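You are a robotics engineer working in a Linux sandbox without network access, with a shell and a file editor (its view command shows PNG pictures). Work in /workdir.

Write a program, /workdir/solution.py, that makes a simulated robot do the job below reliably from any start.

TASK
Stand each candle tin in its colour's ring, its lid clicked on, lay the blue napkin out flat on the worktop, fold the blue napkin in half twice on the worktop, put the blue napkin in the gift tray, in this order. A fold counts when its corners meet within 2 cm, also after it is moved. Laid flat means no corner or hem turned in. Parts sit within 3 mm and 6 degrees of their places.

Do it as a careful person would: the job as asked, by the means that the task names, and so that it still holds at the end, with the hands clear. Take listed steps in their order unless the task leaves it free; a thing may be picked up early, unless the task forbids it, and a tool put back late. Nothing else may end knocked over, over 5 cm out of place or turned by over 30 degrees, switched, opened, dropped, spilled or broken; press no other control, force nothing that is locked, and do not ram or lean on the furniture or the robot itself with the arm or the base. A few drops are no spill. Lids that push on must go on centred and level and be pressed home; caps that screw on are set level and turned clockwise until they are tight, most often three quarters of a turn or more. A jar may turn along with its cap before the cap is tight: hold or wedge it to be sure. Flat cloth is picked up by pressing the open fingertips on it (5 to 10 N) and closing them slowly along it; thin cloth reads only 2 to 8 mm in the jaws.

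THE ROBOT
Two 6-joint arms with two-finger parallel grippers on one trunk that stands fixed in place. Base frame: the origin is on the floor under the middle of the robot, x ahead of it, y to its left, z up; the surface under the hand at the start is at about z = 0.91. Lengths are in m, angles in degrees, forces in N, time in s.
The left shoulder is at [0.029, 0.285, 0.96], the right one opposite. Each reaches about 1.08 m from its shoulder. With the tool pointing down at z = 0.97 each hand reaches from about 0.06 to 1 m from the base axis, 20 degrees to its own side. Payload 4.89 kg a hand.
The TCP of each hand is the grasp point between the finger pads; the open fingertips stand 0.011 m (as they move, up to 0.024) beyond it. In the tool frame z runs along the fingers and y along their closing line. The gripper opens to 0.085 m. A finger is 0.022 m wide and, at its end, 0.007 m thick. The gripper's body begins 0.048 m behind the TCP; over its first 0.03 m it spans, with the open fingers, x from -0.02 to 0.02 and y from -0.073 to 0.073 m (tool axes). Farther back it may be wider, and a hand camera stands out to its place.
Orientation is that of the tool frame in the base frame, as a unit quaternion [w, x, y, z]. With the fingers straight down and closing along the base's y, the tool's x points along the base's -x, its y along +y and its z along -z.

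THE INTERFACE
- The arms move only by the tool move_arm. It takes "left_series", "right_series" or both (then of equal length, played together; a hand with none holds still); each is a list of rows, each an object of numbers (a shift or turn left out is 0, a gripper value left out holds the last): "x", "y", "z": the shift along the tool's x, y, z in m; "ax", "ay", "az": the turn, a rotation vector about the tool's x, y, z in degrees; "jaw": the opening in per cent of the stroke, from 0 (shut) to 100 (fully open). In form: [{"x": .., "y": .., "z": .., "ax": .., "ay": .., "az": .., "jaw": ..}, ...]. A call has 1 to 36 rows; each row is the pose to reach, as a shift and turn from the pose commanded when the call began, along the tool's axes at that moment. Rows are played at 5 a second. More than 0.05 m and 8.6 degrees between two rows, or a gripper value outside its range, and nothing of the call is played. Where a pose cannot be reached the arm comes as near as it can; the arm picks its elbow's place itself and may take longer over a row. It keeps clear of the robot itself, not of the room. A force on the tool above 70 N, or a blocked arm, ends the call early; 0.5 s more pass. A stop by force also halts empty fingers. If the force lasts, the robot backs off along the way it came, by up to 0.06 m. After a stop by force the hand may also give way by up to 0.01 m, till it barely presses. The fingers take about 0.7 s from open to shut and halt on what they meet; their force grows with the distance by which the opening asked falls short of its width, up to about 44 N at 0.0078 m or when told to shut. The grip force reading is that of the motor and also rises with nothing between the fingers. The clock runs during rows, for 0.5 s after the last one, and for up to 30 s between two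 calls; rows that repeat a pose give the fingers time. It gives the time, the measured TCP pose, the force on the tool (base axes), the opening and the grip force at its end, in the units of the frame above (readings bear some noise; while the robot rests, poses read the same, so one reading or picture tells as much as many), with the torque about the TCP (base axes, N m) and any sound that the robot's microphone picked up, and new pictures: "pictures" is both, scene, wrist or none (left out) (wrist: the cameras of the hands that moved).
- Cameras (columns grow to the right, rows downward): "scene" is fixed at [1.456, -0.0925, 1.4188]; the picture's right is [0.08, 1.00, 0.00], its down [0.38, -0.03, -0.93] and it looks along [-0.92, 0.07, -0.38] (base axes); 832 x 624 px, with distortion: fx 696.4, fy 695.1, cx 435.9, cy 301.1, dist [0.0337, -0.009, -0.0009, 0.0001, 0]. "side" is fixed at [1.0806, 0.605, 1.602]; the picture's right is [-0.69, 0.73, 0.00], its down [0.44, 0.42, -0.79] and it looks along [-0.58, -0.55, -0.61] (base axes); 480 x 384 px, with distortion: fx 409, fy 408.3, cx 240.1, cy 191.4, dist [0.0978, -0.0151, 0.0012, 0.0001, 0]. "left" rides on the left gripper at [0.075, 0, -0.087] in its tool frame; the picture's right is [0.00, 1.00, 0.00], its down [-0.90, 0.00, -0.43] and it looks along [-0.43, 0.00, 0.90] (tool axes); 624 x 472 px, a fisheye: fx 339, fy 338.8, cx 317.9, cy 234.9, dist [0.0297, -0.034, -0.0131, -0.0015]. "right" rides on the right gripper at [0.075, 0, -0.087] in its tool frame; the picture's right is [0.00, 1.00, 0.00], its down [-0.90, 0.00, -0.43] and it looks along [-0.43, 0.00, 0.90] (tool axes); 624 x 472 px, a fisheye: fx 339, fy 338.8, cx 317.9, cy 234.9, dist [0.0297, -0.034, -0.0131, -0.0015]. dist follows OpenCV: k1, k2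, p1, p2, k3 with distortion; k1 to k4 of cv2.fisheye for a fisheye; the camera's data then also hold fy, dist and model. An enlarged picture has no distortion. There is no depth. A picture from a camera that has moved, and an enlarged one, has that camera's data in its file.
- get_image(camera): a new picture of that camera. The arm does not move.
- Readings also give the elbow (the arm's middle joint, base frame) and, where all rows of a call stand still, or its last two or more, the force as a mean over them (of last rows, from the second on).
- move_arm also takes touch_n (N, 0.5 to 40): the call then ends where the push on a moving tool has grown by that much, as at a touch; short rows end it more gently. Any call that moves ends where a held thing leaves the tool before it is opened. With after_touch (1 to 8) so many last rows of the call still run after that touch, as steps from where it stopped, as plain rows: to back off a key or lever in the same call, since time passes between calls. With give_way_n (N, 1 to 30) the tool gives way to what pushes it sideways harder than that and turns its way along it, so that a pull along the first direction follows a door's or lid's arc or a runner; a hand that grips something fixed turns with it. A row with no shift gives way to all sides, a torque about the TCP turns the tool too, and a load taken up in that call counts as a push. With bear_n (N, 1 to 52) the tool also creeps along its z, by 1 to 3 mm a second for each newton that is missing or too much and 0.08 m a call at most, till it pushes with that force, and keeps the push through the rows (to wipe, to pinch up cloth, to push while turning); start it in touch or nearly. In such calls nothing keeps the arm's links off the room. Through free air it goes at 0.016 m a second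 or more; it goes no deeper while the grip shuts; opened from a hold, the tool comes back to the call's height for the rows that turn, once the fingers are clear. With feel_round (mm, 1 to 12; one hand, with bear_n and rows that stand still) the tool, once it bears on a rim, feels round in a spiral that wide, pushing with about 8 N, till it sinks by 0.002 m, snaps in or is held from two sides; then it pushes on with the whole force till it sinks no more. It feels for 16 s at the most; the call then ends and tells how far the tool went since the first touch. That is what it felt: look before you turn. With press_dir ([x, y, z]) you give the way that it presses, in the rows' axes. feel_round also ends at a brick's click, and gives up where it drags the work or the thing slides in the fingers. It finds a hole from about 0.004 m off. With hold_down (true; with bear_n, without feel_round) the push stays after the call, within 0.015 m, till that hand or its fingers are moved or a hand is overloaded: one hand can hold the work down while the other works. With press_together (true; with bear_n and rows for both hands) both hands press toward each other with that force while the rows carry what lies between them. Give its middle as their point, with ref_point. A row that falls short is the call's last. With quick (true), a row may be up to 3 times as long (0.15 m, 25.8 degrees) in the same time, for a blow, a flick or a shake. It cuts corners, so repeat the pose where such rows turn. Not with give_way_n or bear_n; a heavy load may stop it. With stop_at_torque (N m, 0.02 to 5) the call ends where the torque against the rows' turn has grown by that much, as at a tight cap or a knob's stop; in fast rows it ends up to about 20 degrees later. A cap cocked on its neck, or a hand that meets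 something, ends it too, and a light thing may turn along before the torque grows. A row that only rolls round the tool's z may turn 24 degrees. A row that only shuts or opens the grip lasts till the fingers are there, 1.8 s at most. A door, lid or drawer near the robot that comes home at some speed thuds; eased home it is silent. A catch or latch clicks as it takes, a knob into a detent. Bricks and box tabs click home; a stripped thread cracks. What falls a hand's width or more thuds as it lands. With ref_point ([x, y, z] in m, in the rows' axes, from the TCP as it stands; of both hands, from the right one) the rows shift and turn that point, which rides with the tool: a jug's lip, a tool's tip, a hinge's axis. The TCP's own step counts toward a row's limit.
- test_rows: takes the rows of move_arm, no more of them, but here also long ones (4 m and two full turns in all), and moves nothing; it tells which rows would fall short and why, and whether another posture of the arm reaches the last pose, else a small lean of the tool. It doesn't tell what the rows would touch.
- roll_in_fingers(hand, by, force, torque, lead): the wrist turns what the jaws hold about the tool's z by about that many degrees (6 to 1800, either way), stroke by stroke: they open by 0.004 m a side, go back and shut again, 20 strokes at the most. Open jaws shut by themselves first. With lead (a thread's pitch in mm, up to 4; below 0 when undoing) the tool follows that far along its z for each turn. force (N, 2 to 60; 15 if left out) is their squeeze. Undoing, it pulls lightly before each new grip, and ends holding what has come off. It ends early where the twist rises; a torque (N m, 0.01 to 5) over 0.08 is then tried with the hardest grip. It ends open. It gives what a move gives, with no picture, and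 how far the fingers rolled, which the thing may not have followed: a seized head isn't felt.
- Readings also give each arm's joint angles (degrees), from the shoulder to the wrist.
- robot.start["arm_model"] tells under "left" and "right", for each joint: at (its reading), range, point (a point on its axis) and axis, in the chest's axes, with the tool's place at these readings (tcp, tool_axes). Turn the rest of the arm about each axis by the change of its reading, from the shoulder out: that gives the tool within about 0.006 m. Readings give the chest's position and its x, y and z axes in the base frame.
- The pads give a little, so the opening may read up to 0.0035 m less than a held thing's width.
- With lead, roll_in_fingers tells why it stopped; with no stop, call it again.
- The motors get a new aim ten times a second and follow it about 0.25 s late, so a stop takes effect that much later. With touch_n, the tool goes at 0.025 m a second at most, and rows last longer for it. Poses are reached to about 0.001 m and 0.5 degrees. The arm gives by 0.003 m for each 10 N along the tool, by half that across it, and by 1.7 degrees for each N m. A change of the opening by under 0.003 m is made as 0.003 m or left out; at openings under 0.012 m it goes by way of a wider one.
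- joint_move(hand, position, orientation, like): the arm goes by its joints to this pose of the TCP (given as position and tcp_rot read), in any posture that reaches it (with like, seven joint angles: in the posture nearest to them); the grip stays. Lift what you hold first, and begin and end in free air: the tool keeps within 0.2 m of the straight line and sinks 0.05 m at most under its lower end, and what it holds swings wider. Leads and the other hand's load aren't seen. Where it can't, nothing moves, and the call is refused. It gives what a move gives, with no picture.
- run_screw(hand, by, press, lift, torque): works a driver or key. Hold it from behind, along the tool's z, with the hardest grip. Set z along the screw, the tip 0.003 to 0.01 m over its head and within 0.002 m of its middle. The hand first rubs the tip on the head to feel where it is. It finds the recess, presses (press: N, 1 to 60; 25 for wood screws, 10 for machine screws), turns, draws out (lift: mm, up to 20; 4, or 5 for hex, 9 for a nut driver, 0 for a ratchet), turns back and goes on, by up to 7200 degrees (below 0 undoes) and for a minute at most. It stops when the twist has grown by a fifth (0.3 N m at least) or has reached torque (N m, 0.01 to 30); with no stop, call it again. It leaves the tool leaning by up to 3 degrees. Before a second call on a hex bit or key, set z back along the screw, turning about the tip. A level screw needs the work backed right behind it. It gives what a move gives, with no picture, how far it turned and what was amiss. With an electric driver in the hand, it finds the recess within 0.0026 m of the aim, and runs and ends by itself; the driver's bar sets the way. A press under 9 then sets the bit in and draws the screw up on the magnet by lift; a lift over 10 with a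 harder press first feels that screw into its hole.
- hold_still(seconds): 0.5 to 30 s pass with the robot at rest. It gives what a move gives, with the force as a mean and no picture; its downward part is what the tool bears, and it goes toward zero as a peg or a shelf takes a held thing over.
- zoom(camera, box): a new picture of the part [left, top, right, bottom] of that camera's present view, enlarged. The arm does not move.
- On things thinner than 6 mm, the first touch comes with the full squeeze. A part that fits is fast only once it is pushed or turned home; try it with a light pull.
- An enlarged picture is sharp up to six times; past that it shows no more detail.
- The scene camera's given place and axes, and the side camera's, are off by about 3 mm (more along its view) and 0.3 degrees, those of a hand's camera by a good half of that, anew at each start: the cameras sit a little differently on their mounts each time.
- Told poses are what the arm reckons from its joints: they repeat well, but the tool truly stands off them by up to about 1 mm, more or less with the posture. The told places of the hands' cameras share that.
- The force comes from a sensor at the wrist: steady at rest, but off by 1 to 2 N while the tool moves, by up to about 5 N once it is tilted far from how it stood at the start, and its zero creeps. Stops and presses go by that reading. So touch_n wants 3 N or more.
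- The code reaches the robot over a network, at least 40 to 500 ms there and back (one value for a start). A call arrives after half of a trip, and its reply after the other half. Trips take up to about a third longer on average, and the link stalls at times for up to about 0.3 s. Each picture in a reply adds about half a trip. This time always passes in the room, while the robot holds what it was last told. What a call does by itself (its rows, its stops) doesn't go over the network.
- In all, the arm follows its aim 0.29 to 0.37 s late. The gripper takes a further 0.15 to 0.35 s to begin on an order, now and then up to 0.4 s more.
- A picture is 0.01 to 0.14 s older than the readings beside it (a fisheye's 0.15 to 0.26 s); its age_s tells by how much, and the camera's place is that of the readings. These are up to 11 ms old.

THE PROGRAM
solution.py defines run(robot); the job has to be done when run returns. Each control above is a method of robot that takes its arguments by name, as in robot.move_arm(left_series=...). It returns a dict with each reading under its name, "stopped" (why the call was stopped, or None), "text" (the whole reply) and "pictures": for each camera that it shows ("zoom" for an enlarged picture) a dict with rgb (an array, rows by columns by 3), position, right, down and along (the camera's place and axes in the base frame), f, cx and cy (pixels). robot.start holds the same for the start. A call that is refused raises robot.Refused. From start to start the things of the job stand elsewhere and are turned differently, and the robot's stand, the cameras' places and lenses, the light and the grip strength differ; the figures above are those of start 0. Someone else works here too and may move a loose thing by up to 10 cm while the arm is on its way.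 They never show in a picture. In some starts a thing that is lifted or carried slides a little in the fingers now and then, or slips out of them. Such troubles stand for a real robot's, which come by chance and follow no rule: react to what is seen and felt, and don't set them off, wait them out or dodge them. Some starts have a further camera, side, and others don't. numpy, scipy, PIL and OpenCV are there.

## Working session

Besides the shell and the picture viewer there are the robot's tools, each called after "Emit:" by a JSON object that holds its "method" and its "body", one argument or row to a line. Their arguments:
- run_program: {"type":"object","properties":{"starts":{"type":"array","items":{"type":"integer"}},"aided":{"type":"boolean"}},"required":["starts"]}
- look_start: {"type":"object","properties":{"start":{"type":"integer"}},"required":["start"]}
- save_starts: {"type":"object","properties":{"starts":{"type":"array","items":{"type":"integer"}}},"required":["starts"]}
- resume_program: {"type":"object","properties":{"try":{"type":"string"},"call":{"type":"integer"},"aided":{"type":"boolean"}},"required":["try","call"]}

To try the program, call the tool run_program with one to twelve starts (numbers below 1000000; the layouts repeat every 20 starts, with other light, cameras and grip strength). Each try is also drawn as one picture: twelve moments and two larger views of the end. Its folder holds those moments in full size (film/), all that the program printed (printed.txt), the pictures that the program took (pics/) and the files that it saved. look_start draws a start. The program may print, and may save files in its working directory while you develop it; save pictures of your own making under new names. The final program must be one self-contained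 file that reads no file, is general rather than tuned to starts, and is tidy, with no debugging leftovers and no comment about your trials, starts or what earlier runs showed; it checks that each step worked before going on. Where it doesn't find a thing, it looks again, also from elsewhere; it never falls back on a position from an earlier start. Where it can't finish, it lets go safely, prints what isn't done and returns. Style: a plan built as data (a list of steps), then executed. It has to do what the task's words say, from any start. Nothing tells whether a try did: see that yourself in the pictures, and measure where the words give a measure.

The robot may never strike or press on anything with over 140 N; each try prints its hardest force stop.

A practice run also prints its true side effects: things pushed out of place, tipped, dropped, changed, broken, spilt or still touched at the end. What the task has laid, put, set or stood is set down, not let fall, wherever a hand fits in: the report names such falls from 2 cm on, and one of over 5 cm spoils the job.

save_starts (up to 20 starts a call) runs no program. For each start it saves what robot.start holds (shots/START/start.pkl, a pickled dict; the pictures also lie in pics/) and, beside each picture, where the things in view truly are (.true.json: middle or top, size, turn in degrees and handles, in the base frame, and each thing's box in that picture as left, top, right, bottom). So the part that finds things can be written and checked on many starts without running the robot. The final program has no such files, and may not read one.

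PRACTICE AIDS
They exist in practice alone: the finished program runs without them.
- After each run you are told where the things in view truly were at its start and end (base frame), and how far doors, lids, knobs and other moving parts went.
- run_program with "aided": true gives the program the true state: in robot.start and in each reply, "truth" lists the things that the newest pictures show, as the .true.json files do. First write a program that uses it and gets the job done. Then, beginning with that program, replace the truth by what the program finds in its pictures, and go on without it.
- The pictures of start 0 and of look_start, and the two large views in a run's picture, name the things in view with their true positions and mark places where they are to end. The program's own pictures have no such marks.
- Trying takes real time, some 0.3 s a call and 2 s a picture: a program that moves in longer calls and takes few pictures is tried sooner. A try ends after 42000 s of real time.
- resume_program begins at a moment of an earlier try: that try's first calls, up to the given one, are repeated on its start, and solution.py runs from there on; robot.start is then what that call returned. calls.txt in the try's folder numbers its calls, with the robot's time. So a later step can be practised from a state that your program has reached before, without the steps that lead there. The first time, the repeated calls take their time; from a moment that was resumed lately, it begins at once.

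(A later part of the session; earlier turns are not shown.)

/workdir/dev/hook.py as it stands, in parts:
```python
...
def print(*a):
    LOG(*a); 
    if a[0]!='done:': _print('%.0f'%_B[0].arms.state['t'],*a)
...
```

Emit:
{"method": "run_program", "body": {
  "starts": [1020,1022,1023,1025,1027,1028,1029,1031,1034,1035,1038,1039]
}}

```text
start 1020: the program ran to its end; ended at 526 s after 270 calls; force stops 0; side effects: none; picture: runs/032_start1020/film.png
truly, at the start (base frame, m): candle tin middle [0.53, -0.453, 0.927], turned -87.0 degrees; candle tin middle [0.504, -0.334, 0.927], turned 94.0 degrees; candle tin middle [0.674, -0.12, 0.927], turned -10.0 degrees; candle tin middle [0.695, -0.254, 0.927], turned 95.0 degrees; tin lid middle [0.529, -0.182, 0.916], turned -97.0 degrees; tin lid middle [0.582, -0.378, 0.916], turned -171.0 degrees; tin lid middle [0.614, -0.256, 0.916], turned -176.0 degrees; tin lid middle [0.674, -0.404, 0.916], turned 171.0 degrees; blue napkin middle [0.613, 0.075, 0.928], its own corners [[0.638, 0.116, 0.911], [0.683, 0.031, 0.911], [0.551, -0.025, 0.911], [0.521, 0.184, 0.911]], 30% lying open; worktop top [0.85, 0.12, 0.91], turned -90.0 degrees; gift tray top [0.605, 0.364, 0.914], turned -90.0 degrees; gift tray middle [0.605, 0.44, 0.922], turned -90.0 degrees; whelk shell middle [0.76, 0.372, 0.923], turned 64.0 degrees; scallop shell middle [0.776, 0.316, 0.919], turned -134.0 degrees; cockle shell middle [0.76, 0.422, 0.921], turned -74.0 degrees; cockle shell middle [0.821, 0.378, 0.922], turned -137.0 degrees
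truly, at the end (base frame, m): candle tin middle [0.652, 0.573, 0.932], turned -80.0 degrees; candle tin middle [0.653, 0.501, 0.932], turned 99.0 degrees; candle tin middle [0.558, 0.574, 0.932], turned -11.0 degrees; candle tin middle [0.557, 0.501, 0.932], turned 97.0 degrees; tin lid middle [0.652, 0.573, 0.945], turned -101.0 degrees; tin lid middle [0.557, 0.501, 0.945], turned -170.0 degrees; tin lid middle [0.558, 0.574, 0.945], turned -170.0 degrees; tin lid middle [0.653, 0.501, 0.945], turned 169.0 degrees; blue napkin middle [0.593, 0.36, 0.918], its own corners [[0.515, 0.295, 0.916], [0.526, 0.292, 0.923], [0.522, 0.294, 0.923], [0.518, 0.294, 0.917]], 27% lying open; worktop top [0.85, 0.12, 0.91], turned -90.0 degrees; gift tray top [0.605, 0.364, 0.914], turned -90.0 degrees; gift tray middle [0.605, 0.44, 0.922], turned -90.0 degrees; whelk shell middle [0.76, 0.372, 0.923], turned 64.0 degrees; cockle shell middle [0.76, 0.422, 0.921], turned -74.0 degrees; scallop shell middle [0.776, 0.316, 0.919], turned -134.0 degrees; scallop shell middle [0.768, 0.488, 0.92], turned -86.0 degrees
truly, parts that move: kitchen scale tare button slides from 0 (shut) to 2 (open) mm: -0 at the start, -0 to -0 on the way, -0 at the end; top linen drawer unit drawer slides from 0 (shut) to 475 (open) mm: -0 at the start, -0 to -0 on the way, -0 at the end
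done: the gift tray found
done: the right camera calibrated
done: the teal tin stood in its ring
done: the orange tin stood in its ring
done: the purple tin stood in its ring
done: the pink tin stood in its ring
done: the lid clicked onto the teal tin
done: the lid clicked onto the orange tin
done: the lid clicked onto the purple tin
done: the lid clicked onto the pink tin
done: the napkin laid out flat
done: the napkin folded once
done: the napkin folded twice
done: the napkin put in the tray

start 1022: the program ran to its end; ended at 605 s after 270 calls; force stops 0; side effects: none; picture: runs/032_start1022/film.png
truly, at the start (base frame, m): candle tin middle [0.471, -0.304, 0.927], turned -1.0 degrees; candle tin middle [0.487, -0.404, 0.927], turned -79.0 degrees; candle tin middle [0.596, -0.226, 0.927], turned 100.0 degrees; candle tin middle [0.63, -0.377, 0.927], turned 138.0 degrees; tin lid middle [0.523, -0.505, 0.916], turned -105.0 degrees; tin lid middle [0.462, -0.605, 0.916], turned -31.0 degrees; tin lid middle [0.629, -0.483, 0.916], turned 169.0 degrees; tin lid middle [0.615, -0.58, 0.916], turned -132.0 degrees; blue napkin middle [0.568, -0.054, 0.927], its own corners [[0.59, -0.032, 0.911], [0.615, -0.126, 0.911], [0.52, -0.135, 0.911], [0.504, 0.062, 0.911]], 30% lying open; worktop top [0.8, 0.02, 0.91], turned -90.0 degrees; gift tray top [0.555, 0.264, 0.914], turned -90.0 degrees; gift tray middle [0.555, 0.34, 0.922], turned -90.0 degrees
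truly, at the end (base frame, m): candle tin middle [0.604, 0.473, 0.932], turned -4.0 degrees; candle tin middle [0.602, 0.401, 0.932], turned -79.0 degrees; candle tin middle [0.509, 0.472, 0.932], turned 101.0 degrees; candle tin middle [0.51, 0.401, 0.932], turned 136.0 degrees; tin lid middle [0.509, 0.472, 0.945], turned -101.0 degrees; tin lid middle [0.602, 0.401, 0.945], turned -34.0 degrees; tin lid middle [0.604, 0.473, 0.945], turned 169.0 degrees; tin lid middle [0.51, 0.401, 0.945], turned -132.0 degrees; blue napkin middle [0.547, 0.263, 0.918], its own corners [[0.472, 0.193, 0.916], [0.485, 0.192, 0.928], [0.479, 0.193, 0.92], [0.475, 0.195, 0.917]], 27% lying open; worktop top [0.8, 0.02, 0.91], turned -90.0 degrees; gift tray top [0.556, 0.264, 0.914], turned -90.0 degrees; gift tray middle [0.556, 0.34, 0.922], turned -90.0 degrees; whelk shell middle [0.711, 0.272, 0.923], turned 64.0 degrees; cockle shell middle [0.71, 0.322, 0.921], turned -74.0 degrees; scallop shell middle [0.726, 0.216, 0.919], turned -134.0 degrees; scallop shell middle [0.718, 0.388, 0.92], turned -86.0 degrees
truly, parts that move: kitchen scale tare button slides from 0 (shut) to 2 (open) mm: -0 at the start, -0 to -0 on the way, -0 at the end; top linen drawer unit drawer slides from 0 (shut) to 475 (open) mm: -0 at the start, -0 to -0 on the way, -0 at the end
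done: the gift tray found
done: the right camera calibrated
done: the teal tin stood in its ring
done: the orange tin stood in its ring
done: the purple tin stood in its ring
done: the pink tin stood in its ring
done: the lid clicked onto the teal tin
done: the lid clicked onto the orange tin
done: the lid clicked onto the purple tin
done: the lid clicked onto the pink tin
done: the napkin laid out flat
done: the napkin folded once
done: the napkin folded twice
done: the napkin put in the tray

start 1023: the program ran to its end; ended at 712 s after 296 calls; force stops 0; side effects: none; picture: runs/032_start1023/film.png
truly, at the start (base frame, m): candle tin middle [0.619, -0.154, 0.927], turned -116.0 degrees; candle tin middle [0.581, -0.239, 0.927], turned 128.0 degrees; candle tin middle [0.707, -0.15, 0.927], turned 179.0 degrees; candle tin middle [0.711, -0.231, 0.927], turned 145.0 degrees; tin lid middle [0.567, -0.336, 0.916], turned -94.0 degrees; tin lid middle [0.599, -0.452, 0.916], turned 166.0 degrees; tin lid middle [0.72, -0.352, 0.916], turned -64.0 degrees; tin lid middle [0.725, -0.453, 0.916], turned 92.0 degrees; blue napkin middle [0.674, 0.08, 0.924], its own corners [[0.713, 0.113, 0.911], [0.737, 0.02, 0.911], [0.607, 0.001, 0.911], [0.626, 0.218, 0.911]], 31% lying open; worktop top [0.9, 0.17, 0.91], turned -90.0 degrees; gift tray top [0.655, 0.414, 0.914], turned -90.0 degrees; gift tray middle [0.655, 0.49, 0.922], turned -90.0 degrees; whelk shell middle [0.811, 0.422, 0.923], turned 64.0 degrees; scallop shell middle [0.826, 0.366, 0.919], turned -134.0 degrees; cockle shell middle [0.81, 0.472, 0.921], turned -74.0 degrees; whelk shell middle [0.885, 0.375, 0.926], turned 69.0 degrees
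truly, at the end (base frame, m): candle tin middle [0.702, 0.623, 0.932], turned -129.0 degrees; candle tin middle [0.702, 0.55, 0.932], turned 128.0 degrees; candle tin middle [0.608, 0.624, 0.932], turned -147.0 degrees; candle tin middle [0.608, 0.551, 0.932], turned 146.0 degrees; tin lid middle [0.702, 0.623, 0.945], turned -94.0 degrees; tin lid middle [0.702, 0.55, 0.945], turned 168.0 degrees; tin lid middle [0.608, 0.624, 0.945], turned -64.0 degrees; tin lid middle [0.608, 0.551, 0.945], turned 99.0 degrees; blue napkin middle [0.656, 0.41, 0.918], its own corners [[0.586, 0.345, 0.916], [0.579, 0.342, 0.92], [0.579, 0.344, 0.918], [0.591, 0.342, 0.917]], 25% lying open; worktop top [0.9, 0.17, 0.91], turned -90.0 degrees; gift tray top [0.655, 0.414, 0.914], turned -90.0 degrees; gift tray middle [0.655, 0.49, 0.922], turned -90.0 degrees; whelk shell middle [0.811, 0.422, 0.923], turned 64.0 degrees; cockle shell middle [0.81, 0.472, 0.921], turned -74.0 degrees; scallop shell middle [0.826, 0.366, 0.919], turned -134.0 degrees; scallop shell middle [0.818, 0.538, 0.92], turned -86.0 degrees
truly, parts that move: kitchen scale tare button slides from 0 (shut) to 2 (open) mm: -0 at the start, -0 to -0 on the way, -0 at the end; top linen drawer unit drawer slides from 0 (shut) to 475 (open) mm: -0 at the start, -0 to -0 on the way, -0 at the end
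done: the gift tray found
done: the right camera calibrated
trouble with "the teal tin stood in its ring": the fingers did not close on it
done: the teal tin stood in its ring
done: the orange tin stood in its ring
done: the purple tin stood in its ring
done: the pink tin stood in its ring
done: the lid clicked onto the teal tin
done: the lid clicked onto the orange tin
done: the lid clicked onto the purple tin
done: the lid clicked onto the pink tin
done: the napkin laid out flat
done: the napkin folded once
done: the napkin folded twice
done: the napkin put in the tray

start 1025: the program ran to its end; ended at 591 s after 294 calls; force stops 0; side effects: none; picture: runs/032_start1025/film.png
truly, at the start (base frame, m): candle tin middle [0.603, -0.361, 0.927], turned 167.0 degrees; candle tin middle [0.597, -0.454, 0.927], turned 135.0 degrees; candle tin middle [0.757, -0.227, 0.927], turned -35.0 degrees; candle tin middle [0.709, -0.373, 0.927], turned 35.0 degrees; tin lid middle [0.682, -0.494, 0.916], turned 12.0 degrees; tin lid middle [0.631, -0.595, 0.916], turned 29.0 degrees; tin lid middle [0.765, -0.457, 0.916], turned -172.0 degrees; tin lid middle [0.764, -0.583, 0.916], turned -133.0 degrees; blue napkin middle [0.721, -0.024, 0.924], its own corners [[0.763, 0.006, 0.911], [0.793, -0.084, 0.911], [0.615, -0.101, 0.911], [0.669, 0.106, 0.911]], 33% lying open; worktop top [0.95, 0.02, 0.91], turned -90.0 degrees; gift tray top [0.705, 0.264, 0.914], turned -90.0 degrees; gift tray middle [0.705, 0.34, 0.922], turned -90.0 degrees; whelk shell middle [0.861, 0.272, 0.923], turned 64.0 degrees; scallop shell middle [0.876, 0.216, 0.919], turned -134.0 degrees; cockle shell middle [0.86, 0.322, 0.921], turned -74.0 degrees; top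 linen drawer unit drawer middle [0.792, -0.355, 0.776], slid to -0.0 (shut 0.0, open 0.475)
truly, at the end (base frame, m): candle tin middle [0.75, 0.469, 0.932], turned 166.0 degrees; candle tin middle [0.747, 0.398, 0.932], turned 131.0 degrees; candle tin middle [0.657, 0.473, 0.932], turned -34.0 degrees; candle tin middle [0.654, 0.401, 0.932], turned 33.0 degrees; tin lid middle [0.657, 0.473, 0.945], turned 12.0 degrees; tin lid middle [0.747, 0.398, 0.945], turned 33.0 degrees; tin lid middle [0.75, 0.469, 0.945], turned -170.0 degrees; tin lid middle [0.655, 0.401, 0.946], turned -124.0 degrees; blue napkin middle [0.692, 0.261, 0.918], its own corners [[0.615, 0.195, 0.916], [0.628, 0.191, 0.92], [0.619, 0.196, 0.92], [0.621, 0.193, 0.916]], 26% lying open; worktop top [0.95, 0.02, 0.91], turned -90.0 degrees; gift tray top [0.697, 0.262, 0.914], turned -92.0 degrees; gift tray middle [0.699, 0.338, 0.922], turned -92.0 degrees; whelk shell middle [0.861, 0.272, 0.923], turned 64.0 degrees; cockle shell middle [0.86, 0.322, 0.921], turned -74.0 degrees; scallop shell middle [0.876, 0.216, 0.919], turned -134.0 degrees; scallop shell middle [0.868, 0.388, 0.92], turned -86.0 degrees
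truly, parts that move: top linen drawer unit drawer slides from 0 (shut) to 475 (open) mm: -0 at the start, -0 to -0 on the way, -0 at the end; kitchen scale tare button slides from 0 (shut) to 2 (open) mm: -0 at the start, -0 to -0 on the way, -0 at the end; right glassware cupboard door turns from 0 (shut) to 94 (open) degrees: 0 at the start, 0 to 0 on the way, 0 at the end
done: the gift tray found
done: the right camera calibrated
done: the teal tin stood in its ring
done: the orange tin stood in its ring
done: the purple tin stood in its ring
done: the pink tin stood in its ring
done: the lid clicked onto the teal tin
done: the lid clicked onto the orange tin
done: the lid clicked onto the purple tin
done: the lid clicked onto the pink tin
done: the napkin laid out flat
done: the napkin folded once
done: the napkin folded twice
done: the napkin put in the tray

start 1027: the program ran to its end; ended at 572 s after 291 calls; force stops 0; side effects: none; picture: runs/032_start1027/film.png
truly, at the start (base frame, m): candle tin middle [0.502, -0.166, 0.927], turned 44.0 degrees; candle tin middle [0.541, -0.283, 0.927], turned 179.0 degrees; candle tin middle [0.683, -0.152, 0.927], turned -151.0 degrees; candle tin middle [0.665, -0.25, 0.927], turned -171.0 degrees; tin lid middle [0.535, -0.359, 0.916], turned -86.0 degrees; tin lid middle [0.51, -0.497, 0.916], turned -85.0 degrees; tin lid middle [0.681, -0.368, 0.916], turned -55.0 degrees; tin lid middle [0.588, -0.487, 0.916], turned -79.0 degrees; blue napkin middle [0.624, 0.022, 0.924], its own corners [[0.65, 0.06, 0.911], [0.703, -0.018, 0.911], [0.595, -0.079, 0.911], [0.525, 0.096, 0.911]], 33% lying open; worktop top [0.85, 0.12, 0.91], turned -90.0 degrees; gift tray top [0.605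, 0.364, 0.914], turned -90.0 degrees; gift tray middle [0.605, 0.44, 0.922], turned -90.0 degrees; scallop shell middle [0.776, 0.316, 0.919], turned -134.0 degrees; whelk shell middle [0.76, 0.372, 0.923], turned 64.0 degrees; cockle shell middle [0.76, 0.422, 0.921], turned -74.0 degrees; whelk shell middle [0.835, 0.325, 0.926], turned 69.0 degrees
truly, at the end (base frame, m): candle tin middle [0.653, 0.573, 0.932], turned 45.0 degrees; candle tin middle [0.653, 0.501, 0.932], turned 140.0 degrees; candle tin middle [0.559, 0.573, 0.932], turned -148.0 degrees; candle tin middle [0.559, 0.501, 0.932], turned -169.0 degrees; tin lid middle [0.653, 0.573, 0.945], turned -86.0 degrees; tin lid middle [0.653, 0.501, 0.945], turned -81.0 degrees; tin lid middle [0.559, 0.573, 0.945], turned -58.0 degrees; tin lid middle [0.559, 0.501, 0.945], turned -79.0 degrees; blue napkin middle [0.6, 0.361, 0.918], its own corners [[0.526, 0.293, 0.916], [0.532, 0.291, 0.921], [0.527, 0.293, 0.919], [0.541, 0.307, 0.916]], 25% lying open; worktop top [0.85, 0.12, 0.91], turned -90.0 degrees; gift tray top [0.605, 0.364, 0.914], turned -90.0 degrees; gift tray middle [0.605, 0.44, 0.922], turned -90.0 degrees; whelk shell middle [0.76, 0.372, 0.923], turned 64.0 degrees; cockle shell middle [0.76, 0.422, 0.921], turned -74.0 degrees; scallop shell middle [0.776, 0.316, 0.919], turned -134.0 degrees; scallop shell middle [0.768, 0.488, 0.92], turned -86.0 degrees
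truly, parts that move: kitchen scale tare button slides from 0 (shut) to 2 (open) mm: -0 at the start, -0 to -0 on the way, -0 at the end; top linen drawer unit drawer slides from 0 (shut) to 475 (open) mm: -0 at the start, -0 to -0 on the way, -0 at the end; second linen drawer unit drawer slides from 0 (shut) to 475 (open) mm: 0 at the start, 0 to 0 on the way, 0 at the end; right glassware cupboard door turns from 0 (shut) to 94 (open) degrees: 0 at the start, 0 to 0 on the way, 0 at the end
done: the gift tray found
done: the right camera calibrated
done: the teal tin stood in its ring
done: the orange tin stood in its ring
done: the purple tin stood in its ring
done: the pink tin stood in its ring
done: the lid clicked onto the teal tin
trouble with "the lid clicked onto the orange tin": the fingers did not close on it
done: the lid clicked onto the orange tin
done: the lid clicked onto the purple tin
done: the lid clicked onto the pink tin
done: the napkin laid out flat
done: the napkin folded once
done: the napkin folded twice
done: the napkin put in the tray

start 1028: the program ran to its end; ended at 576 s after 279 calls; force stops 0; side effects: none; picture: runs/032_start1028/film.png
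truly, at the start (base frame, m): candle tin middle [0.753, -0.184, 0.927], turned -71.0 degrees; candle tin middle [0.662, -0.31, 0.927], turned -109.0 degrees; candle tin middle [0.726, -0.451, 0.927], turned 125.0 degrees; candle tin middle [0.758, -0.3, 0.927], turned 8.0 degrees; tin lid middle [0.628, -0.183, 0.916], turned -115.0 degrees; tin lid middle [0.602, -0.531, 0.916], turned -3.0 degrees; tin lid middle [0.629, -0.426, 0.916], turned 156.0 degrees; tin lid middle [0.716, -0.548, 0.916], turned 172.0 degrees; blue napkin middle [0.727, 0.007, 0.928], its own corners [[0.766, 0.037, 0.911], [0.792, -0.05, 0.911], [0.629, -0.049, 0.911], [0.708, 0.143, 0.911]], 31% lying open; worktop top [0.95, 0.07, 0.91], turned -90.0 degrees; gift tray top [0.705, 0.314, 0.914], turned -90.0 degrees
truly, at the end (base frame, m): candle tin middle [0.752, 0.523, 0.932], turned -80.0 degrees; candle tin middle [0.752, 0.451, 0.932], turned -119.0 degrees; candle tin middle [0.658, 0.523, 0.932], turned 115.0 degrees; candle tin middle [0.658, 0.452, 0.932], turned -1.0 degrees; tin lid middle [0.752, 0.523, 0.946], turned -115.0 degrees; tin lid middle [0.658, 0.452, 0.945], turned -3.0 degrees; tin lid middle [0.658, 0.523, 0.945], turned 156.0 degrees; tin lid middle [0.752, 0.451, 0.945], turned 172.0 degrees; blue napkin middle [0.695, 0.314, 0.918], its own corners [[0.622, 0.242, 0.916], [0.636, 0.241, 0.922], [0.628, 0.245, 0.922], [0.627, 0.242, 0.917]], 27% lying open; worktop top [0.95, 0.07, 0.91], turned -90.0 degrees; gift tray top [0.705, 0.314, 0.914], turned -90.0 degrees; gift tray middle [0.705, 0.39, 0.922], turned -90.0 degrees; whelk shell middle [0.86, 0.322, 0.923], turned 64.0 degrees; cockle shell middle [0.86, 0.372, 0.921], turned -74.0 degrees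; scallop shell middle [0.876, 0.266, 0.919], turned -134.0 degrees; scallop shell middle [0.868, 0.438, 0.92], turned -86.0 degrees
truly, parts that move: kitchen scale tare button slides from 0 (shut) to 2 (open) mm: -0 at the start, -0 to -0 on the way, -0 at the end; top linen drawer unit drawer slides from 0 (shut) to 475 (open) mm: -0 at the start, -0 to -0 on the way, -0 at the end; right glassware cupboard door turns from 0 (shut) to 94 (open) degrees: 0 at the start, 0 to 0 on the way, 0 at the end
done: the gift tray found
done: the right camera calibrated
done: the teal tin stood in its ring
done: the orange tin stood in its ring
done: the purple tin stood in its ring
done: the pink tin stood in its ring
done: the lid clicked onto the teal tin
done: the lid clicked onto the orange tin
done: the lid clicked onto the purple tin
done: the lid clicked onto the pink tin
done: the napkin laid out flat
done: the napkin folded once
done: the napkin folded twice
done: the napkin put in the tray

start 1029: the program ran to its end; ended at 617 s after 289 calls; force stops 0; side effects: none; picture: runs/032_start1029/film.png
truly, at the start (base frame, m): candle tin middle [0.682, -0.409, 0.927], turned 85.0 degrees; candle tin middle [0.539, -0.246, 0.927], turned 98.0 degrees; candle tin middle [0.638, -0.218, 0.927], turned -27.0 degrees; candle tin middle [0.647, -0.332, 0.927], turned 77.0 degrees; tin lid middle [0.511, -0.439, 0.916], turned -95.0 degrees; tin lid middle [0.531, -0.543, 0.916], turned -24.0 degrees; tin lid middle [0.522, -0.337, 0.916], turned 34.0 degrees; tin lid middle [0.67, -0.499, 0.916], turned -166.0 degrees; blue napkin middle [0.621, -0.003, 0.927], its own corners [[0.664, 0.032, 0.911], [0.684, -0.045, 0.911], [0.535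, -0.08, 0.911], [0.592, 0.128, 0.911]], 32% lying open; worktop top [0.85, 0.07, 0.91], turned -90.0 degrees; gift tray top [0.605, 0.314, 0.914], turned -90.0 degrees; top linen drawer unit drawer middle [0.692, -0.305, 0.776], slid to -0.0 (shut 0.0, open 0.475); gift tray middle [0.605, 0.39, 0.922], turned -90.0 degrees; tea towel middle [0.84, -0.375, 0.913], its own corners [[0.726, -0.542, 0.911], [0.731, -0.54, 0.913], [0.73, -0.534, 0.914], [0.73, -0.529, 0.916]], 27% lying open
truly, at the end (base frame, m): candle tin middle [0.653, 0.523, 0.932], turned 135.0 degrees; candle tin middle [0.653, 0.451, 0.932], turned 99.0 degrees; candle tin middle [0.558, 0.523, 0.932], turned -27.0 degrees; candle tin middle [0.559, 0.451, 0.932], turned 79.0 degrees; tin lid middle [0.558, 0.523, 0.945], turned -94.0 degrees; tin lid middle [0.653, 0.451, 0.945], turned -24.0 degrees; tin lid middle [0.653, 0.523, 0.945], turned 34.0 degrees; tin lid middle [0.559, 0.451, 0.945], turned -169.0 degrees; blue napkin middle [0.598, 0.311, 0.918], its own corners [[0.522, 0.243, 0.916], [0.531, 0.241, 0.92], [0.527, 0.244, 0.92], [0.527, 0.245, 0.917]], 25% lying open; worktop top [0.85, 0.07, 0.91], turned -90.0 degrees; gift tray top [0.606, 0.314, 0.914], turned -90.0 degrees; gift tray middle [0.606, 0.39, 0.922], turned -90.0 degrees; whelk shell middle [0.761, 0.322, 0.923], turned 64.0 degrees; cockle shell middle [0.76, 0.372, 0.921], turned -74.0 degrees; scallop shell middle [0.776, 0.266, 0.919], turned -134.0 degrees; scallop shell middle [0.768, 0.438, 0.92], turned -86.0 degrees
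truly, parts that move: top linen drawer unit drawer slides from 0 (shut) to 475 (open) mm: -0 at the start, -0 to -0 on the way, -0 at the end; kitchen scale tare button slides from 0 (shut) to 2 (open) mm: -0 at the start, -0 to -0 on the way, -0 at the end
done: the gift tray found
done: the right camera calibrated
done: the teal tin stood in its ring
done: the orange tin stood in its ring
trouble with "the purple tin stood in its ring": stopped in row 6 (right hand): the held thing left the tool
done: the purple tin stood in its ring
done: the pink tin stood in its ring
done: the lid clicked onto the teal tin
done: the lid clicked onto the orange tin
done: the lid clicked onto the purple tin
done: the lid clicked onto the pink tin
done: the napkin laid out flat
done: the napkin folded once
done: the napkin folded twice
done: the napkin put in the tray

start 1031: the program ran to its end; ended at 714 s after 324 calls; force stops 0; side effects: none; picture: runs/032_start1031/film.png
truly, at the start (base frame, m): candle tin middle [0.468, -0.319, 0.927], turned 105.0 degrees; candle tin middle [0.428, -0.458, 0.927], turned 81.0 degrees; candle tin middle [0.65, -0.268, 0.927], turned -97.0 degrees; candle tin middle [0.585, -0.436, 0.927], turned 41.0 degrees; tin lid middle [0.422, -0.549, 0.916], turned -92.0 degrees; tin lid middle [0.459, -0.627, 0.916], turned -83.0 degrees; tin lid middle [0.575, -0.546, 0.916], turned -88.0 degrees; tin lid middle [0.578, -0.624, 0.916], turned 165.0 degrees; blue napkin middle [0.518, -0.104, 0.927], its own corners [[0.544, -0.044, 0.911], [0.589, -0.129, 0.911], [0.486, -0.196, 0.911], [0.417, 0.0, 0.911]], 35% lying open; worktop top [0.75, -0.03, 0.91], turned -90.0 degrees; gift tray top [0.505, 0.214,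 0.914], turned -90.0 degrees; scallop shell middle [0.676, 0.166, 0.919], turned -134.0 degrees; whelk shell middle [0.66, 0.222, 0.923], turned 64.0 degrees; gift tray middle [0.505, 0.29, 0.922], turned -90.0 degrees; whelk shell middle [0.735, 0.175, 0.926], turned 69.0 degrees; cockle shell middle [0.66, 0.272, 0.921], turned -74.0 degrees
truly, at the end (base frame, m): candle tin middle [0.553, 0.424, 0.932], turned 104.0 degrees; candle tin middle [0.553, 0.352, 0.932], turned 79.0 degrees; candle tin middle [0.459, 0.423, 0.932], turned -98.0 degrees; candle tin middle [0.459, 0.352, 0.932], turned 37.0 degrees; tin lid middle [0.459, 0.423, 0.945], turned -79.0 degrees; tin lid middle [0.553, 0.352, 0.945], turned -83.0 degrees; tin lid middle [0.553, 0.424, 0.945], turned -37.0 degrees; tin lid middle [0.459, 0.352, 0.945], turned 166.0 degrees; blue napkin middle [0.499, 0.215, 0.918], its own corners [[0.421, 0.147, 0.916], [0.445, 0.141, 0.924], [0.432, 0.144, 0.921], [0.432, 0.144, 0.917]], 27% lying open; worktop top [0.75, -0.03, 0.91], turned -90.0 degrees; gift tray top [0.506, 0.215, 0.914], turned -90.0 degrees; gift tray middle [0.506, 0.291, 0.922], turned -90.0 degrees; whelk shell middle [0.661, 0.222, 0.923], turned 64.0 degrees; cockle shell middle [0.66, 0.272, 0.921], turned -74.0 degrees; scallop shell middle [0.676, 0.167, 0.919], turned -134.0 degrees; scallop shell middle [0.668, 0.338, 0.92], turned -86.0 degrees
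truly, parts that move: kitchen scale tare button slides from 0 (shut) to 2 (open) mm: -0 at the start, -0 to -0 on the way, -0 at the end; top linen drawer unit drawer slides from 0 (shut) to 475 (open) mm: -0 at the start, -0 to -0 on the way, -0 at the end
done: the gift tray found
done: the right camera calibrated
done: the teal tin stood in its ring
done: the orange tin stood in its ring
done: the purple tin stood in its ring
done: the pink tin stood in its ring
trouble with "the lid clicked onto the teal tin": the fingers did not close on it
done: the lid clicked onto the teal tin
done: the lid clicked onto the orange tin
done: the lid clicked onto the purple tin
done: the lid clicked onto the pink tin
trouble with "the napkin laid out flat": the fingers did not take the cloth
done: the napkin laid out flat
done: the napkin folded once
done: the napkin folded twice
trouble with "the napkin put in the tray": the arm did not get there
done: the napkin put in the tray

start 1034: the program ran to its end; ended at 672 s after 330 calls; force stops 0; side effects: none; picture: runs/032_start1034/film.png
truly, at the start (base frame, m): candle tin middle [0.517, -0.331, 0.927], turned -107.0 degrees; candle tin middle [0.627, -0.266, 0.927], turned 1.0 degrees; candle tin middle [0.634, -0.353, 0.927], turned 165.0 degrees; candle tin middle [0.613, -0.436, 0.927], turned -107.0 degrees; tin lid middle [0.521, -0.442, 0.916], turned -144.0 degrees; tin lid middle [0.526, -0.577, 0.916], turned 30.0 degrees; tin lid middle [0.636, -0.537, 0.916], turned 2.0 degrees; tin lid middle [0.637, -0.631, 0.916], turned -106.0 degrees; blue napkin middle [0.594, -0.102, 0.928], its own corners [[0.616, -0.06, 0.911], [0.661, -0.152, 0.911], [0.542, -0.168, 0.911], [0.51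, 0.01, 0.911]], 30% lying open; worktop top [0.85, -0.03, 0.91], turned -90.0 degrees; gift tray top [0.605, 0.214, 0.914], turned -90.0 degrees; tea towel middle [0.84, -0.475, 0.913], its own corners [[0.726, -0.642, 0.911], [0.731, -0.64, 0.913], [0.73, -0.633, 0.914], [0.73, -0.629, 0.916]], 27% lying open; top linen drawer unit drawer middle [0.692, -0.405, 0.776], slid to -0.0 (shut 0.0, open 0.475); price sticker middle [1.027, -0.418, 0.962], turned -22.0 degrees; gift tray middle [0.605, 0.29, 0.922], turned -90.0 degrees; kitchen roll middle [1.045, -0.5, 1.025], turned -90.0 degrees
truly, at the end (base frame, m): candle tin middle [0.653, 0.422, 0.932], turned -106.0 degrees; candle tin middle [0.652, 0.35, 0.932], turned 1.0 degrees; candle tin middle [0.559, 0.424, 0.932], turned 165.0 degrees; candle tin middle [0.558, 0.351, 0.932], turned -59.0 degrees; tin lid middle [0.653, 0.422, 0.945], turned -146.0 degrees; tin lid middle [0.558, 0.351, 0.945], turned 34.0 degrees; tin lid middle [0.559, 0.424, 0.945], turned 9.0 degrees; tin lid middle [0.652, 0.35, 0.945], turned -106.0 degrees; blue napkin middle [0.596, 0.214, 0.918], its own corners [[0.526, 0.141, 0.916], [0.533, 0.141, 0.93], [0.529, 0.143, 0.917], [0.526, 0.147, 0.917]], 27% lying open; worktop top [0.85, -0.03, 0.91], turned -90.0 degrees; gift tray top [0.605, 0.214, 0.914], turned -90.0 degrees; gift tray middle [0.606, 0.29, 0.922], turned -90.0 degrees; whelk shell middle [0.76, 0.222, 0.923], turned 64.0 degrees; cockle shell middle [0.76, 0.272, 0.921], turned -74.0 degrees; scallop shell middle [0.776, 0.166, 0.919], turned -134.0 degrees; scallop shell middle [0.768, 0.338, 0.92], turned -86.0 degrees
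truly, parts that move: top linen drawer unit drawer slides from 0 (shut) to 475 (open) mm: -0 at the start, -0 to -0 on the way, -0 at the end; kitchen scale tare button slides from 0 (shut) to 2 (open) mm: -0 at the start, -0 to -0 on the way, -0 at the end
done: the gift tray found
done: the right camera calibrated
done: the teal tin stood in its ring
done: the orange tin stood in its ring
trouble with "the purple tin stood in its ring": stopped in row 5 (right hand): the held thing left the tool
trouble with "the purple tin stood in its ring": stopped in row 8 (left hand): the held thing left the tool
done: the purple tin stood in its ring
done: the pink tin stood in its ring
trouble with "the lid clicked onto the teal tin": it is not where it was seen
done: the lid clicked onto the teal tin
trouble with "the lid clicked onto the orange tin": the fingers did not close on it
done: the lid clicked onto the orange tin
done: the lid clicked onto the purple tin
done: the lid clicked onto the pink tin
done: the napkin laid out flat
done: the napkin folded once
done: the napkin folded twice
done: the napkin put in the tray

start 1035: the program ran to its end; ended at 621 s after 279 calls; force stops 0; side effects: none; picture: runs/032_start1035/film.png
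truly, at the start (base frame, m): candle tin middle [0.56, -0.251, 0.927], turned -133.0 degrees; candle tin middle [0.634, -0.405, 0.927], turned -99.0 degrees; candle tin middle [0.74, -0.277, 0.927], turned -9.0 degrees; candle tin middle [0.73, -0.366, 0.927], turned 71.0 degrees; tin lid middle [0.607, -0.485, 0.916], turned -90.0 degrees; tin lid middle [0.585, -0.586, 0.916], turned -148.0 degrees; tin lid middle [0.683, -0.482, 0.916], turned -98.0 degrees; tin lid middle [0.641, -0.246, 0.916], turned 177.0 degrees; blue napkin middle [0.684, -0.038, 0.928], its own corners [[0.714, -0.006, 0.911], [0.756, -0.084, 0.911], [0.629, -0.104, 0.91], [0.597, 0.058, 0.911]], 30% lying open; worktop top [0.9, 0.02, 0.91], turned -90.0 degrees; gift tray top [0.655, 0.264, 0.914], turned -90.0 degrees; gift tray middle [0.655, 0.34, 0.922], turned -90.0 degrees
truly, at the end (base frame, m): candle tin middle [0.703, 0.473, 0.932], turned -98.0 degrees; candle tin middle [0.702, 0.401, 0.932], turned -128.0 degrees; candle tin middle [0.609, 0.474, 0.932], turned -10.0 degrees; candle tin middle [0.609, 0.401, 0.932], turned 79.0 degrees; tin lid middle [0.609, 0.401, 0.945], turned -90.0 degrees; tin lid middle [0.702, 0.401, 0.945], turned -147.0 degrees; tin lid middle [0.609, 0.474, 0.945], turned -100.0 degrees; tin lid middle [0.703, 0.473, 0.945], turned 177.0 degrees; blue napkin middle [0.652, 0.261, 0.918], its own corners [[0.586, 0.191, 0.916], [0.578, 0.188, 0.922], [0.581, 0.189, 0.916], [0.585, 0.197, 0.916]], 26% lying open; worktop top [0.9, 0.02, 0.91], turned -90.0 degrees; gift tray top [0.655, 0.264, 0.914], turned -90.0 degrees; gift tray middle [0.655, 0.34, 0.922], turned -90.0 degrees; whelk shell middle [0.811, 0.272, 0.923], turned 64.0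 degrees; cockle shell middle [0.81, 0.322, 0.921], turned -74.0 degrees; scallop shell middle [0.826, 0.216, 0.919], turned -134.0 degrees; scallop shell middle [0.818, 0.388, 0.92], turned -86.0 degrees
truly, parts that move: kitchen scale tare button slides from 0 (shut) to 2 (open) mm: -0 at the start, -0 to -0 on the way, -0 at the end; top linen drawer unit drawer slides from 0 (shut) to 475 (open) mm: -0 at the start, -0 to -0 on the way, -0 at the end; second linen drawer unit drawer slides from 0 (shut) to 475 (open) mm: 0 at the start, 0 to 0 on the way, 0 at the end
done: the gift tray found
done: the right camera calibrated
done: the teal tin stood in its ring
done: the orange tin stood in its ring
done: the purple tin stood in its ring
done: the pink tin stood in its ring
done: the lid clicked onto the teal tin
done: the lid clicked onto the orange tin
done: the lid clicked onto the purple tin
done: the lid clicked onto the pink tin
done: the napkin laid out flat
done: the napkin folded once
done: the napkin folded twice
done: the napkin put in the tray

start 1038: the program ran to its end; ended at 605 s after 282 calls; force stops 0; side effects: none; picture: runs/032_start1038/film.png
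truly, at the start (base frame, m): candle tin middle [0.478, -0.135, 0.927], turned 152.0 degrees; candle tin middle [0.493, -0.224, 0.927], turned -65.0 degrees; candle tin middle [0.59, -0.089, 0.927], turned 176.0 degrees; candle tin middle [0.637, -0.246, 0.927], turned -158.0 degrees; tin lid middle [0.475, -0.359, 0.916], turned 3.0 degrees; tin lid middle [0.497, -0.45, 0.916], turned -20.0 degrees; tin lid middle [0.579, -0.353, 0.916], turned -89.0 degrees; tin lid middle [0.618, -0.438, 0.916], turned 161.0 degrees; blue napkin middle [0.61, 0.111, 0.928], its own corners [[0.612, 0.16, 0.92], [0.683, 0.104, 0.911], [0.598, -0.003, 0.911], [0.475, 0.168, 0.911]], 32% lying open; worktop top [0.8, 0.17, 0.91], turned -90.0 degrees; gift tray top [0.555, 0.414, 0.914], turned -90.0 degrees; tea towel middle [0.79, -0.275, 0.913], its own corners [[0.676, -0.442, 0.911], [0.681, -0.44, 0.913], [0.68, -0.434, 0.914], [0.68, -0.429, 0.916]], 27% lying open; scallop shell middle [0.726, 0.366, 0.919], turned -134.0 degrees; gift tray middle [0.555, 0.49, 0.922], turned -90.0 degrees; whelk shell middle [0.711, 0.422, 0.923], turned 64.0 degrees; whelk shell middle [0.785, 0.375, 0.926], turned 69.0 degrees
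truly, at the end (base frame, m): candle tin middle [0.604, 0.622, 0.932], turned 159.0 degrees; candle tin middle [0.603, 0.55, 0.932], turned -65.0 degrees; candle tin middle [0.509, 0.622, 0.932], turned 176.0 degrees; candle tin middle [0.51, 0.55, 0.932], turned -158.0 degrees; tin lid middle [0.509, 0.623, 0.946], turned 13.0 degrees; tin lid middle [0.603, 0.55, 0.945], turned -20.0 degrees; tin lid middle [0.604, 0.622, 0.945], turned -89.0 degrees; tin lid middle [0.51, 0.55, 0.945], turned 161.0 degrees; blue napkin middle [0.551, 0.408, 0.918], its own corners [[0.475, 0.342, 0.916], [0.482, 0.34, 0.922], [0.474, 0.344, 0.92], [0.48, 0.343, 0.917]], 26% lying open; worktop top [0.8, 0.17, 0.91], turned -90.0 degrees; gift tray top [0.556, 0.414, 0.914], turned -90.0 degrees; gift tray middle [0.556, 0.49, 0.922], turned -90.0 degrees; whelk shell middle [0.711, 0.422, 0.923], turned 64.0 degrees; cockle shell middle [0.71, 0.472, 0.921], turned -74.0 degrees; scallop shell middle [0.726, 0.366, 0.919], turned -134.0 degrees; scallop shell middle [0.718, 0.538, 0.92], turned -86.0 degrees
truly, parts that move: kitchen scale tare button slides from 0 (shut) to 2 (open) mm: -0 at the start, -0 to -0 on the way, -0 at the end; top linen drawer unit drawer slides from 0 (shut) to 475 (open) mm: -0 at the start, -0 to -0 on the way, -0 at the end; second linen drawer unit drawer slides from 0 (shut) to 475 (open) mm: 0 at the start, 0 to 0 on the way, 0 at the end
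done: the gift tray found
done: the right camera calibrated
trouble with "the teal tin stood in its ring": the fingers did not close on it
done: the teal tin stood in its ring
done: the orange tin stood in its ring
done: the purple tin stood in its ring
done: the pink tin stood in its ring
done: the lid clicked onto the teal tin
done: the lid clicked onto the orange tin
done: the lid clicked onto the purple tin
done: the lid clicked onto the pink tin
trouble with "the napkin laid out flat": the fingers did not take the cloth
done: the napkin laid out flat
done: the napkin folded once
done: the napkin folded twice
done: the napkin put in the tray

start 1039: the program ran to its end; ended at 624 s after 300 calls; force stops 0; side effects: none; picture: runs/032_start1039/film.png
truly, at the start (base frame, m): candle tin middle [0.569, -0.31, 0.927], turned -178.0 degrees; candle tin middle [0.541, -0.434, 0.927], turned -96.0 degrees; candle tin middle [0.724, -0.304, 0.927], turned -64.0 degrees; candle tin middle [0.717, -0.416, 0.927], turned 18.0 degrees; tin lid middle [0.568, -0.537, 0.916], turned 83.0 degrees; tin lid middle [0.583, -0.625, 0.916], turned -85.0 degrees; tin lid middle [0.673, -0.508, 0.916], turned -71.0 degrees; tin lid middle [0.709, -0.614, 0.916], turned 73.0 degrees; blue napkin middle [0.697, -0.095, 0.927], its own corners [[0.728, -0.058, 0.911], [0.755, -0.146, 0.911], [0.646, -0.198, 0.911], [0.58, -0.008, 0.911]], 30% lying open; worktop top [0.9, -0.03, 0.91], turned -90.0 degrees; gift tray top [0.655, 0.214, 0.914], turned -90.0 degrees; tea towel middle [0.89, -0.475, 0.913], its own corners [[0.776, -0.642, 0.911], [0.781, -0.64, 0.913], [0.78, -0.634, 0.914], [0.78, -0.629, 0.916]], 27% lying open; top linen drawer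 unit drawer middle [0.742, -0.405, 0.776], slid to -0.0 (shut 0.0, open 0.475)
truly, at the end (base frame, m): candle tin middle [0.704, 0.423, 0.932], turned -178.0 degrees; candle tin middle [0.704, 0.351, 0.932], turned -96.0 degrees; candle tin middle [0.609, 0.422, 0.932], turned -64.0 degrees; candle tin middle [0.609, 0.35, 0.932], turned 12.0 degrees; tin lid middle [0.609, 0.422, 0.945], turned 101.0 degrees; tin lid middle [0.704, 0.351, 0.945], turned -85.0 degrees; tin lid middle [0.704, 0.423, 0.945], turned -70.0 degrees; tin lid middle [0.609, 0.35, 0.945], turned 73.0 degrees; blue napkin middle [0.653, 0.212, 0.918], its own corners [[0.582, 0.137, 0.916], [0.595, 0.139, 0.928], [0.587, 0.14, 0.92], [0.585, 0.137, 0.917]], 27% lying open; worktop top [0.9, -0.03, 0.91], turned -90.0 degrees; gift tray top [0.656, 0.214, 0.914], turned -90.0 degrees; gift tray middle [0.656, 0.29, 0.922], turned -90.0 degrees; whelk shell middle [0.81, 0.222, 0.923], turned 64.0 degrees; cockle shell middle [0.81, 0.272, 0.921], turned -74.0 degrees; scallop shell middle [0.826, 0.166, 0.919], turned -134.0 degrees; scallop shell middle [0.818, 0.338, 0.92], turned -86.0 degrees
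truly, parts that move: top linen drawer unit drawer slides from 0 (shut) to 475 (open) mm: -0 at the start, -0 to -0 on the way, -0 at the end; kitchen scale tare button slides from 0 (shut) to 2 (open) mm: -0 at the start, -0 to -0 on the way, -0 at the end; second linen drawer unit drawer slides from 0 (shut) to 475 (open) mm: 0 at the start, 0 to 0 on the way, 0 at the end; right glassware cupboard door turns from 0 (shut) to 94 (open) degrees: 0 at the start, 0 to 0 on the way, 0 at the end
done: the gift tray found
done: the right camera calibrated
done: the teal tin stood in its ring
done: the orange tin stood in its ring
done: the purple tin stood in its ring
trouble with "the pink tin stood in its ring": the fingers met something on the way down
done: the pink tin stood in its ring
done: the lid clicked onto the teal tin
done: the lid clicked onto the orange tin
done: the lid clicked onto the purple tin
done: the lid clicked onto the pink tin
done: the napkin laid out flat
done: the napkin folded once
done: the napkin folded twice
done: the napkin put in the tray
```

```bash
cd /workdir && cat dev/corners.py && cat > dev/end032.txt <<'E'
1020 [[0.515, 0.295, 0.916], [0.526, 0.292, 0.923], [0.522, 0.294, 0.923], [0.518, 0.294, 0.917]]
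1022 [[0.472, 0.193, 0.916], [0.485, 0.192, 0.928], [0.479, 0.193, 0.92], [0.475, 0.195, 0.917]]
1023 [[0.586, 0.345, 0.916], [0.579, 0.342, 0.92], [0.579, 0.344, 0.918], [0.591, 0.342, 0.917]]
1025 [[0.615, 0.195, 0.916], [0.628, 0.191, 0.92], [0.619, 0.196, 0.92], [0.621, 0.193, 0.916]]
1027 [[0.526, 0.293, 0.916], [0.532, 0.291, 0.921], [0.527, 0.293, 0.919], [0.541, 0.307, 0.916]]
1028 [[0.622, 0.242, 0.916], [0.636, 0.241, 0.922], [0.628, 0.245, 0.922], [0.627, 0.242, 0.917]]
1029 [[0.522, 0.243, 0.916], [0.531, 0.241, 0.92], [0.527, 0.244, 0.92], [0.527, 0.245, 0.917]]
1031 [[0.421, 0.147, 0.916], [0.445, 0.141, 0.924], [0.432, 0.144, 0.921], [0.432, 0.144, 0.917]]
1034 [[0.526, 0.141, 0.916], [0.533, 0.141, 0.93], [0.529, 0.143, 0.917], [0.526, 0.147, 0.917]]
1035 [[0.586, 0.191, 0.916], [0.578, 0.188, 0.922], [0.581, 0.189, 0.916], [0.585, 0.197, 0.916]]
1038 [[0.475, 0.342, 0.916], [0.482, 0.34, 0.922], [0.474, 0.344, 0.92], [0.48, 0.343, 0.917]]
1039 [[0.582, 0.137, 0.916], [0.595, 0.139, 0.928], [0.587, 0.14, 0.92], [0.585, 0.137, 0.917]]
E
python dev/corners.py < dev/end032.txt; python - <<'E'
import numpy as np,ast
for l in open('/workdir/dev/end032.txt'):
    s,c=l.split(' ',1); C=np.array(ast.literal_eval(c))*1000; print(s,'rel. to corner 0:',np.round(C[1:]-C[0]).astype(int).tolist())
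E
```

```text
import sys,ast,numpy as np
for l in sys.stdin:
    s,c=l.split(' ',1); C=np.array(ast.literal_eval(c))*1000; D=np.linalg.norm(C[:,None]-C[None],axis=-1)
    print(s,'max %.0f'%D.max(),' '.join('%d%d:%.0f'%(a,b,D[a,b]) for a in range(4) for b in range(a+1,4)))
1020 max 13 01:13 02:10 03:3 12:4 13:10 23:7
1022 max 18 01:18 02:8 03:4 12:10 13:15 23:5
1023 max 12 01:9 02:7 03:6 12:3 13:12 23:12
1025 max 14 01:14 02:6 03:6 12:10 13:8 23:5
1027 max 21 01:8 02:3 03:21 12:6 13:19 23:20
1028 max 15 01:15 02:9 03:5 12:9 13:10 23:6
1029 max 10 01:10 02:6 03:5 12:5 13:6 23:3
1031 max 26 01:26 02:12 03:11 12:14 13:15 23:4
1034 max 16 01:16 02:4 03:6 12:14 13:16 23:5
1035 max 13 01:10 02:5 03:6 12:7 13:13 23:9
1038 max 9 01:9 02:5 03:5 12:9 13:6 23:7
1039 max 18 01:18 02:7 03:3 12:11 13:15 23:5
1020 rel. to corner 0: [[11, -3, 7], [7, -1, 7], [3, -1, 1]]
1022 rel. to corner 0: [[13, -1, 12], [7, 0, 4], [3, 2, 1]]
1023 rel. to corner 0: [[-7, -3, 4], [-7, -1, 2], [5, -3, 1]]
1025 rel. to corner 0: [[13, -4, 4], [4, 1, 4], [6, -2, 0]]
1027 rel. to corner 0: [[6, -2, 5], [1, 0, 3], [15, 14, 0]]
1028 rel. to corner 0: [[14, -1, 6], [6, 3, 6], [5, 0, 1]]
1029 rel. to corner 0: [[9, -2, 4], [5, 1, 4], [5, 2, 1]]
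1031 rel. to corner 0: [[24, -6, 8], [11, -3, 5], [11, -3, 1]]
1034 rel. to corner 0: [[7, 0, 14], [3, 2, 1], [0, 6, 1]]
1035 rel. to corner 0: [[-8, -3, 6], [-5, -2, 0], [-1, 6, 0]]
1038 rel. to corner 0: [[7, -2, 6], [-1, 2, 4], [5, 1, 1]]
1039 rel. to corner 0: [[13, 2, 12], [5, 3, 4], [3, 0, 1]]
```

```bash
cd /workdir; tail -62 runs/032_start1031/calls.txt | cut -c1-150 | head -45; grep -A1 "CLOTH" runs/027_start287/log.txt | grep -v "^--" | sed 's/ \+/ /g; s/open.* d .*//; s/ \[\[.*\]\]$//' | paste - - | cut -c1-220
```

```text
263 538.4 s move_arm
264 541.1 s move_arm
265 542.7 s move_arm
266 546.3 s move_arm
267 546.6 s get_image
268 550.5 s move_arm
269 552.1 s move_arm
270 553.4 s move_arm
271 571.6 s move_arm
272 573.1 s move_arm
273 575.5 s move_arm
274 577.0 s move_arm
275 581.5 s move_arm
276 585.9 s move_arm
277 587.5 s move_arm
278 589.8 s move_arm
279 592.1 s move_arm
280 594.9 s move_arm
281 595.2 s get_image
282 601.1 s move_arm
283 602.3 s move_arm
284 604.5 s move_arm
285 606.0 s move_arm
286 610.6 s move_arm
287 615.2 s move_arm
288 621.1 s move_arm
289 625.3 s move_arm
290 625.7 s get_image
291 629.6 s move_arm
292 631.4 s move_arm
293 634.2 s move_arm
294 636.9 s move_arm
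295 640.9 s move_arm
296 641.2 s get_image
297 644.6 s move_arm
298 644.9 s get_image
299 651.1 s move_arm
300 652.7 s move_arm
301 654.3 s move_arm
302 656.4 s move_arm
303 658.4 s move_arm
304 659.9 s move_arm
305 661.5 s move_arm
306 666.0 s move_arm
307 667.8 s move_arm
472 CLOTH q48 ['lay_flat'] sides [143 184 134 219] bulge 40 area 0.298 turn -15 blunt 30	472 TRUE [[650, 60, 911], [703, -18, 911], [595, -80, 911], [525, 96, 911]] 
508 CLOTH q49 ['lay_flat'] sides [282 259 279 260] bulge 9 area 0.848 turn 0 blunt 7	508 TRUE [[713, 229, 911], [717, -56, 911], [450, -66, 882], [460, 199, 879]] 
525 CLOTH q50 ['lay_flat'] sides [284 286 279 294] bulge 8 area 0.959 turn 3 blunt 6	525 TRUE [[772, 230, 911], [785, -56, 911], [489, -75, 911], [477, 205, 911]] 
575 CLOTH q51 ['fold_once'] sides [141 286 141 285] bulge 5 area 0.476 turn -0 blunt 3	575 TRUE [[737, -6, 918], [449, -7, 911], [446, -4, 905], [717, 12, 918]] 
621 CLOTH q53 ['fold_again'] sides [146 142 144 146] bulge 4 area 0.250 turn -2 blunt 2	621 TRUE [[447, 2, 907], [441, 7, 916], [439, 9, 914], [464, 20, 912]] 
671 CLOTH q55 ['put_in_tray'] sides [147 149 147 147] bulge 4 area 0.262 turn -2 blunt 2	671 TRUE [[533, 287, 917], [532, 292, 927], [530, 295, 926], [549, 303, 916]] 
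```

```bash
cd /workdir && ls runs/032_start1027/pics | grep png | tail -9 | tr '\n' ' '; ls runs/032_start1031/pics | grep png | tail -14 | tr '\n' ' '; cat runs/032_start1027/pics/$(ls runs/032_start1027/pics | grep json | tail -1) | head -c 700; cat dev/t_half.py
```

```text
260_zoom.png 267_left.png 281_left.png 290_left.png 305_left.png 315_left.png 322_left.png 324_left.png 337_left.png 260_zoom.png 268_zoom.png 274_right.png 287_right.png 301_right.png 310_left.png 325_left.png 335_left.png 342_left.png 344_left.png 355_right.png 357_left.png 359_left.png 372_left.png {"position": [0.5523, 0.3658, 1.2092], "right": [0.0009, 1.0, -0.0016], "down": [0.9024, -0.0001, 0.4309], "along": [0.4309, -0.0018, -0.9024], "f": 339.0, "cx": 317.9, "cy": 234.9, "fy": 338.8, "dist": [0.0297, -0.034, -0.0131, -0.0015], "model": "fisheye", "age_s": 0.245}import sys,glob,re,numpy as np,ast
rows=[]
for run in sys.argv[1:]:
  for f in sorted(glob.glob(f'runs/{run}_start*/log.txt')):
    L=open(f).read().split('\n'); halves=[]; flat=None
    for i,l in enumerate(L):
        m=re.match(r'\d+ half ([\d.]+)$',l)
        if m: halves.append(round(float(m.group(1))*1000))
        if 'CLOTH' in l and i+1<len(L) and 'TRUE' in L[i+1]:
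            C=np.array(ast.literal_eval(re.search(r'TRUE (\[\[.*\]\])',L[i+1]).group(1)))
            if 'fold_once' in l:
                D=np.linalg.norm(C[:,None,:2]-C[None,:,:2],axis=-1); P=sorted([(D[a,b],a,b) for a in range(4) for b in range(a)])[:2]
                P=sorted(P,key=lambda p:C[p[1],0])
                s=int(f.split('start')[1].split('/')[0])
                rows.append((s%20,run,halves,[int(p[0]) for p in P])); break
for k in range(20): print(k,' | '.join('%s %s->%s'%(r[1][1:],','.join(map(str,r[2])),r[3]) for r in rows if r[0]==k))
```

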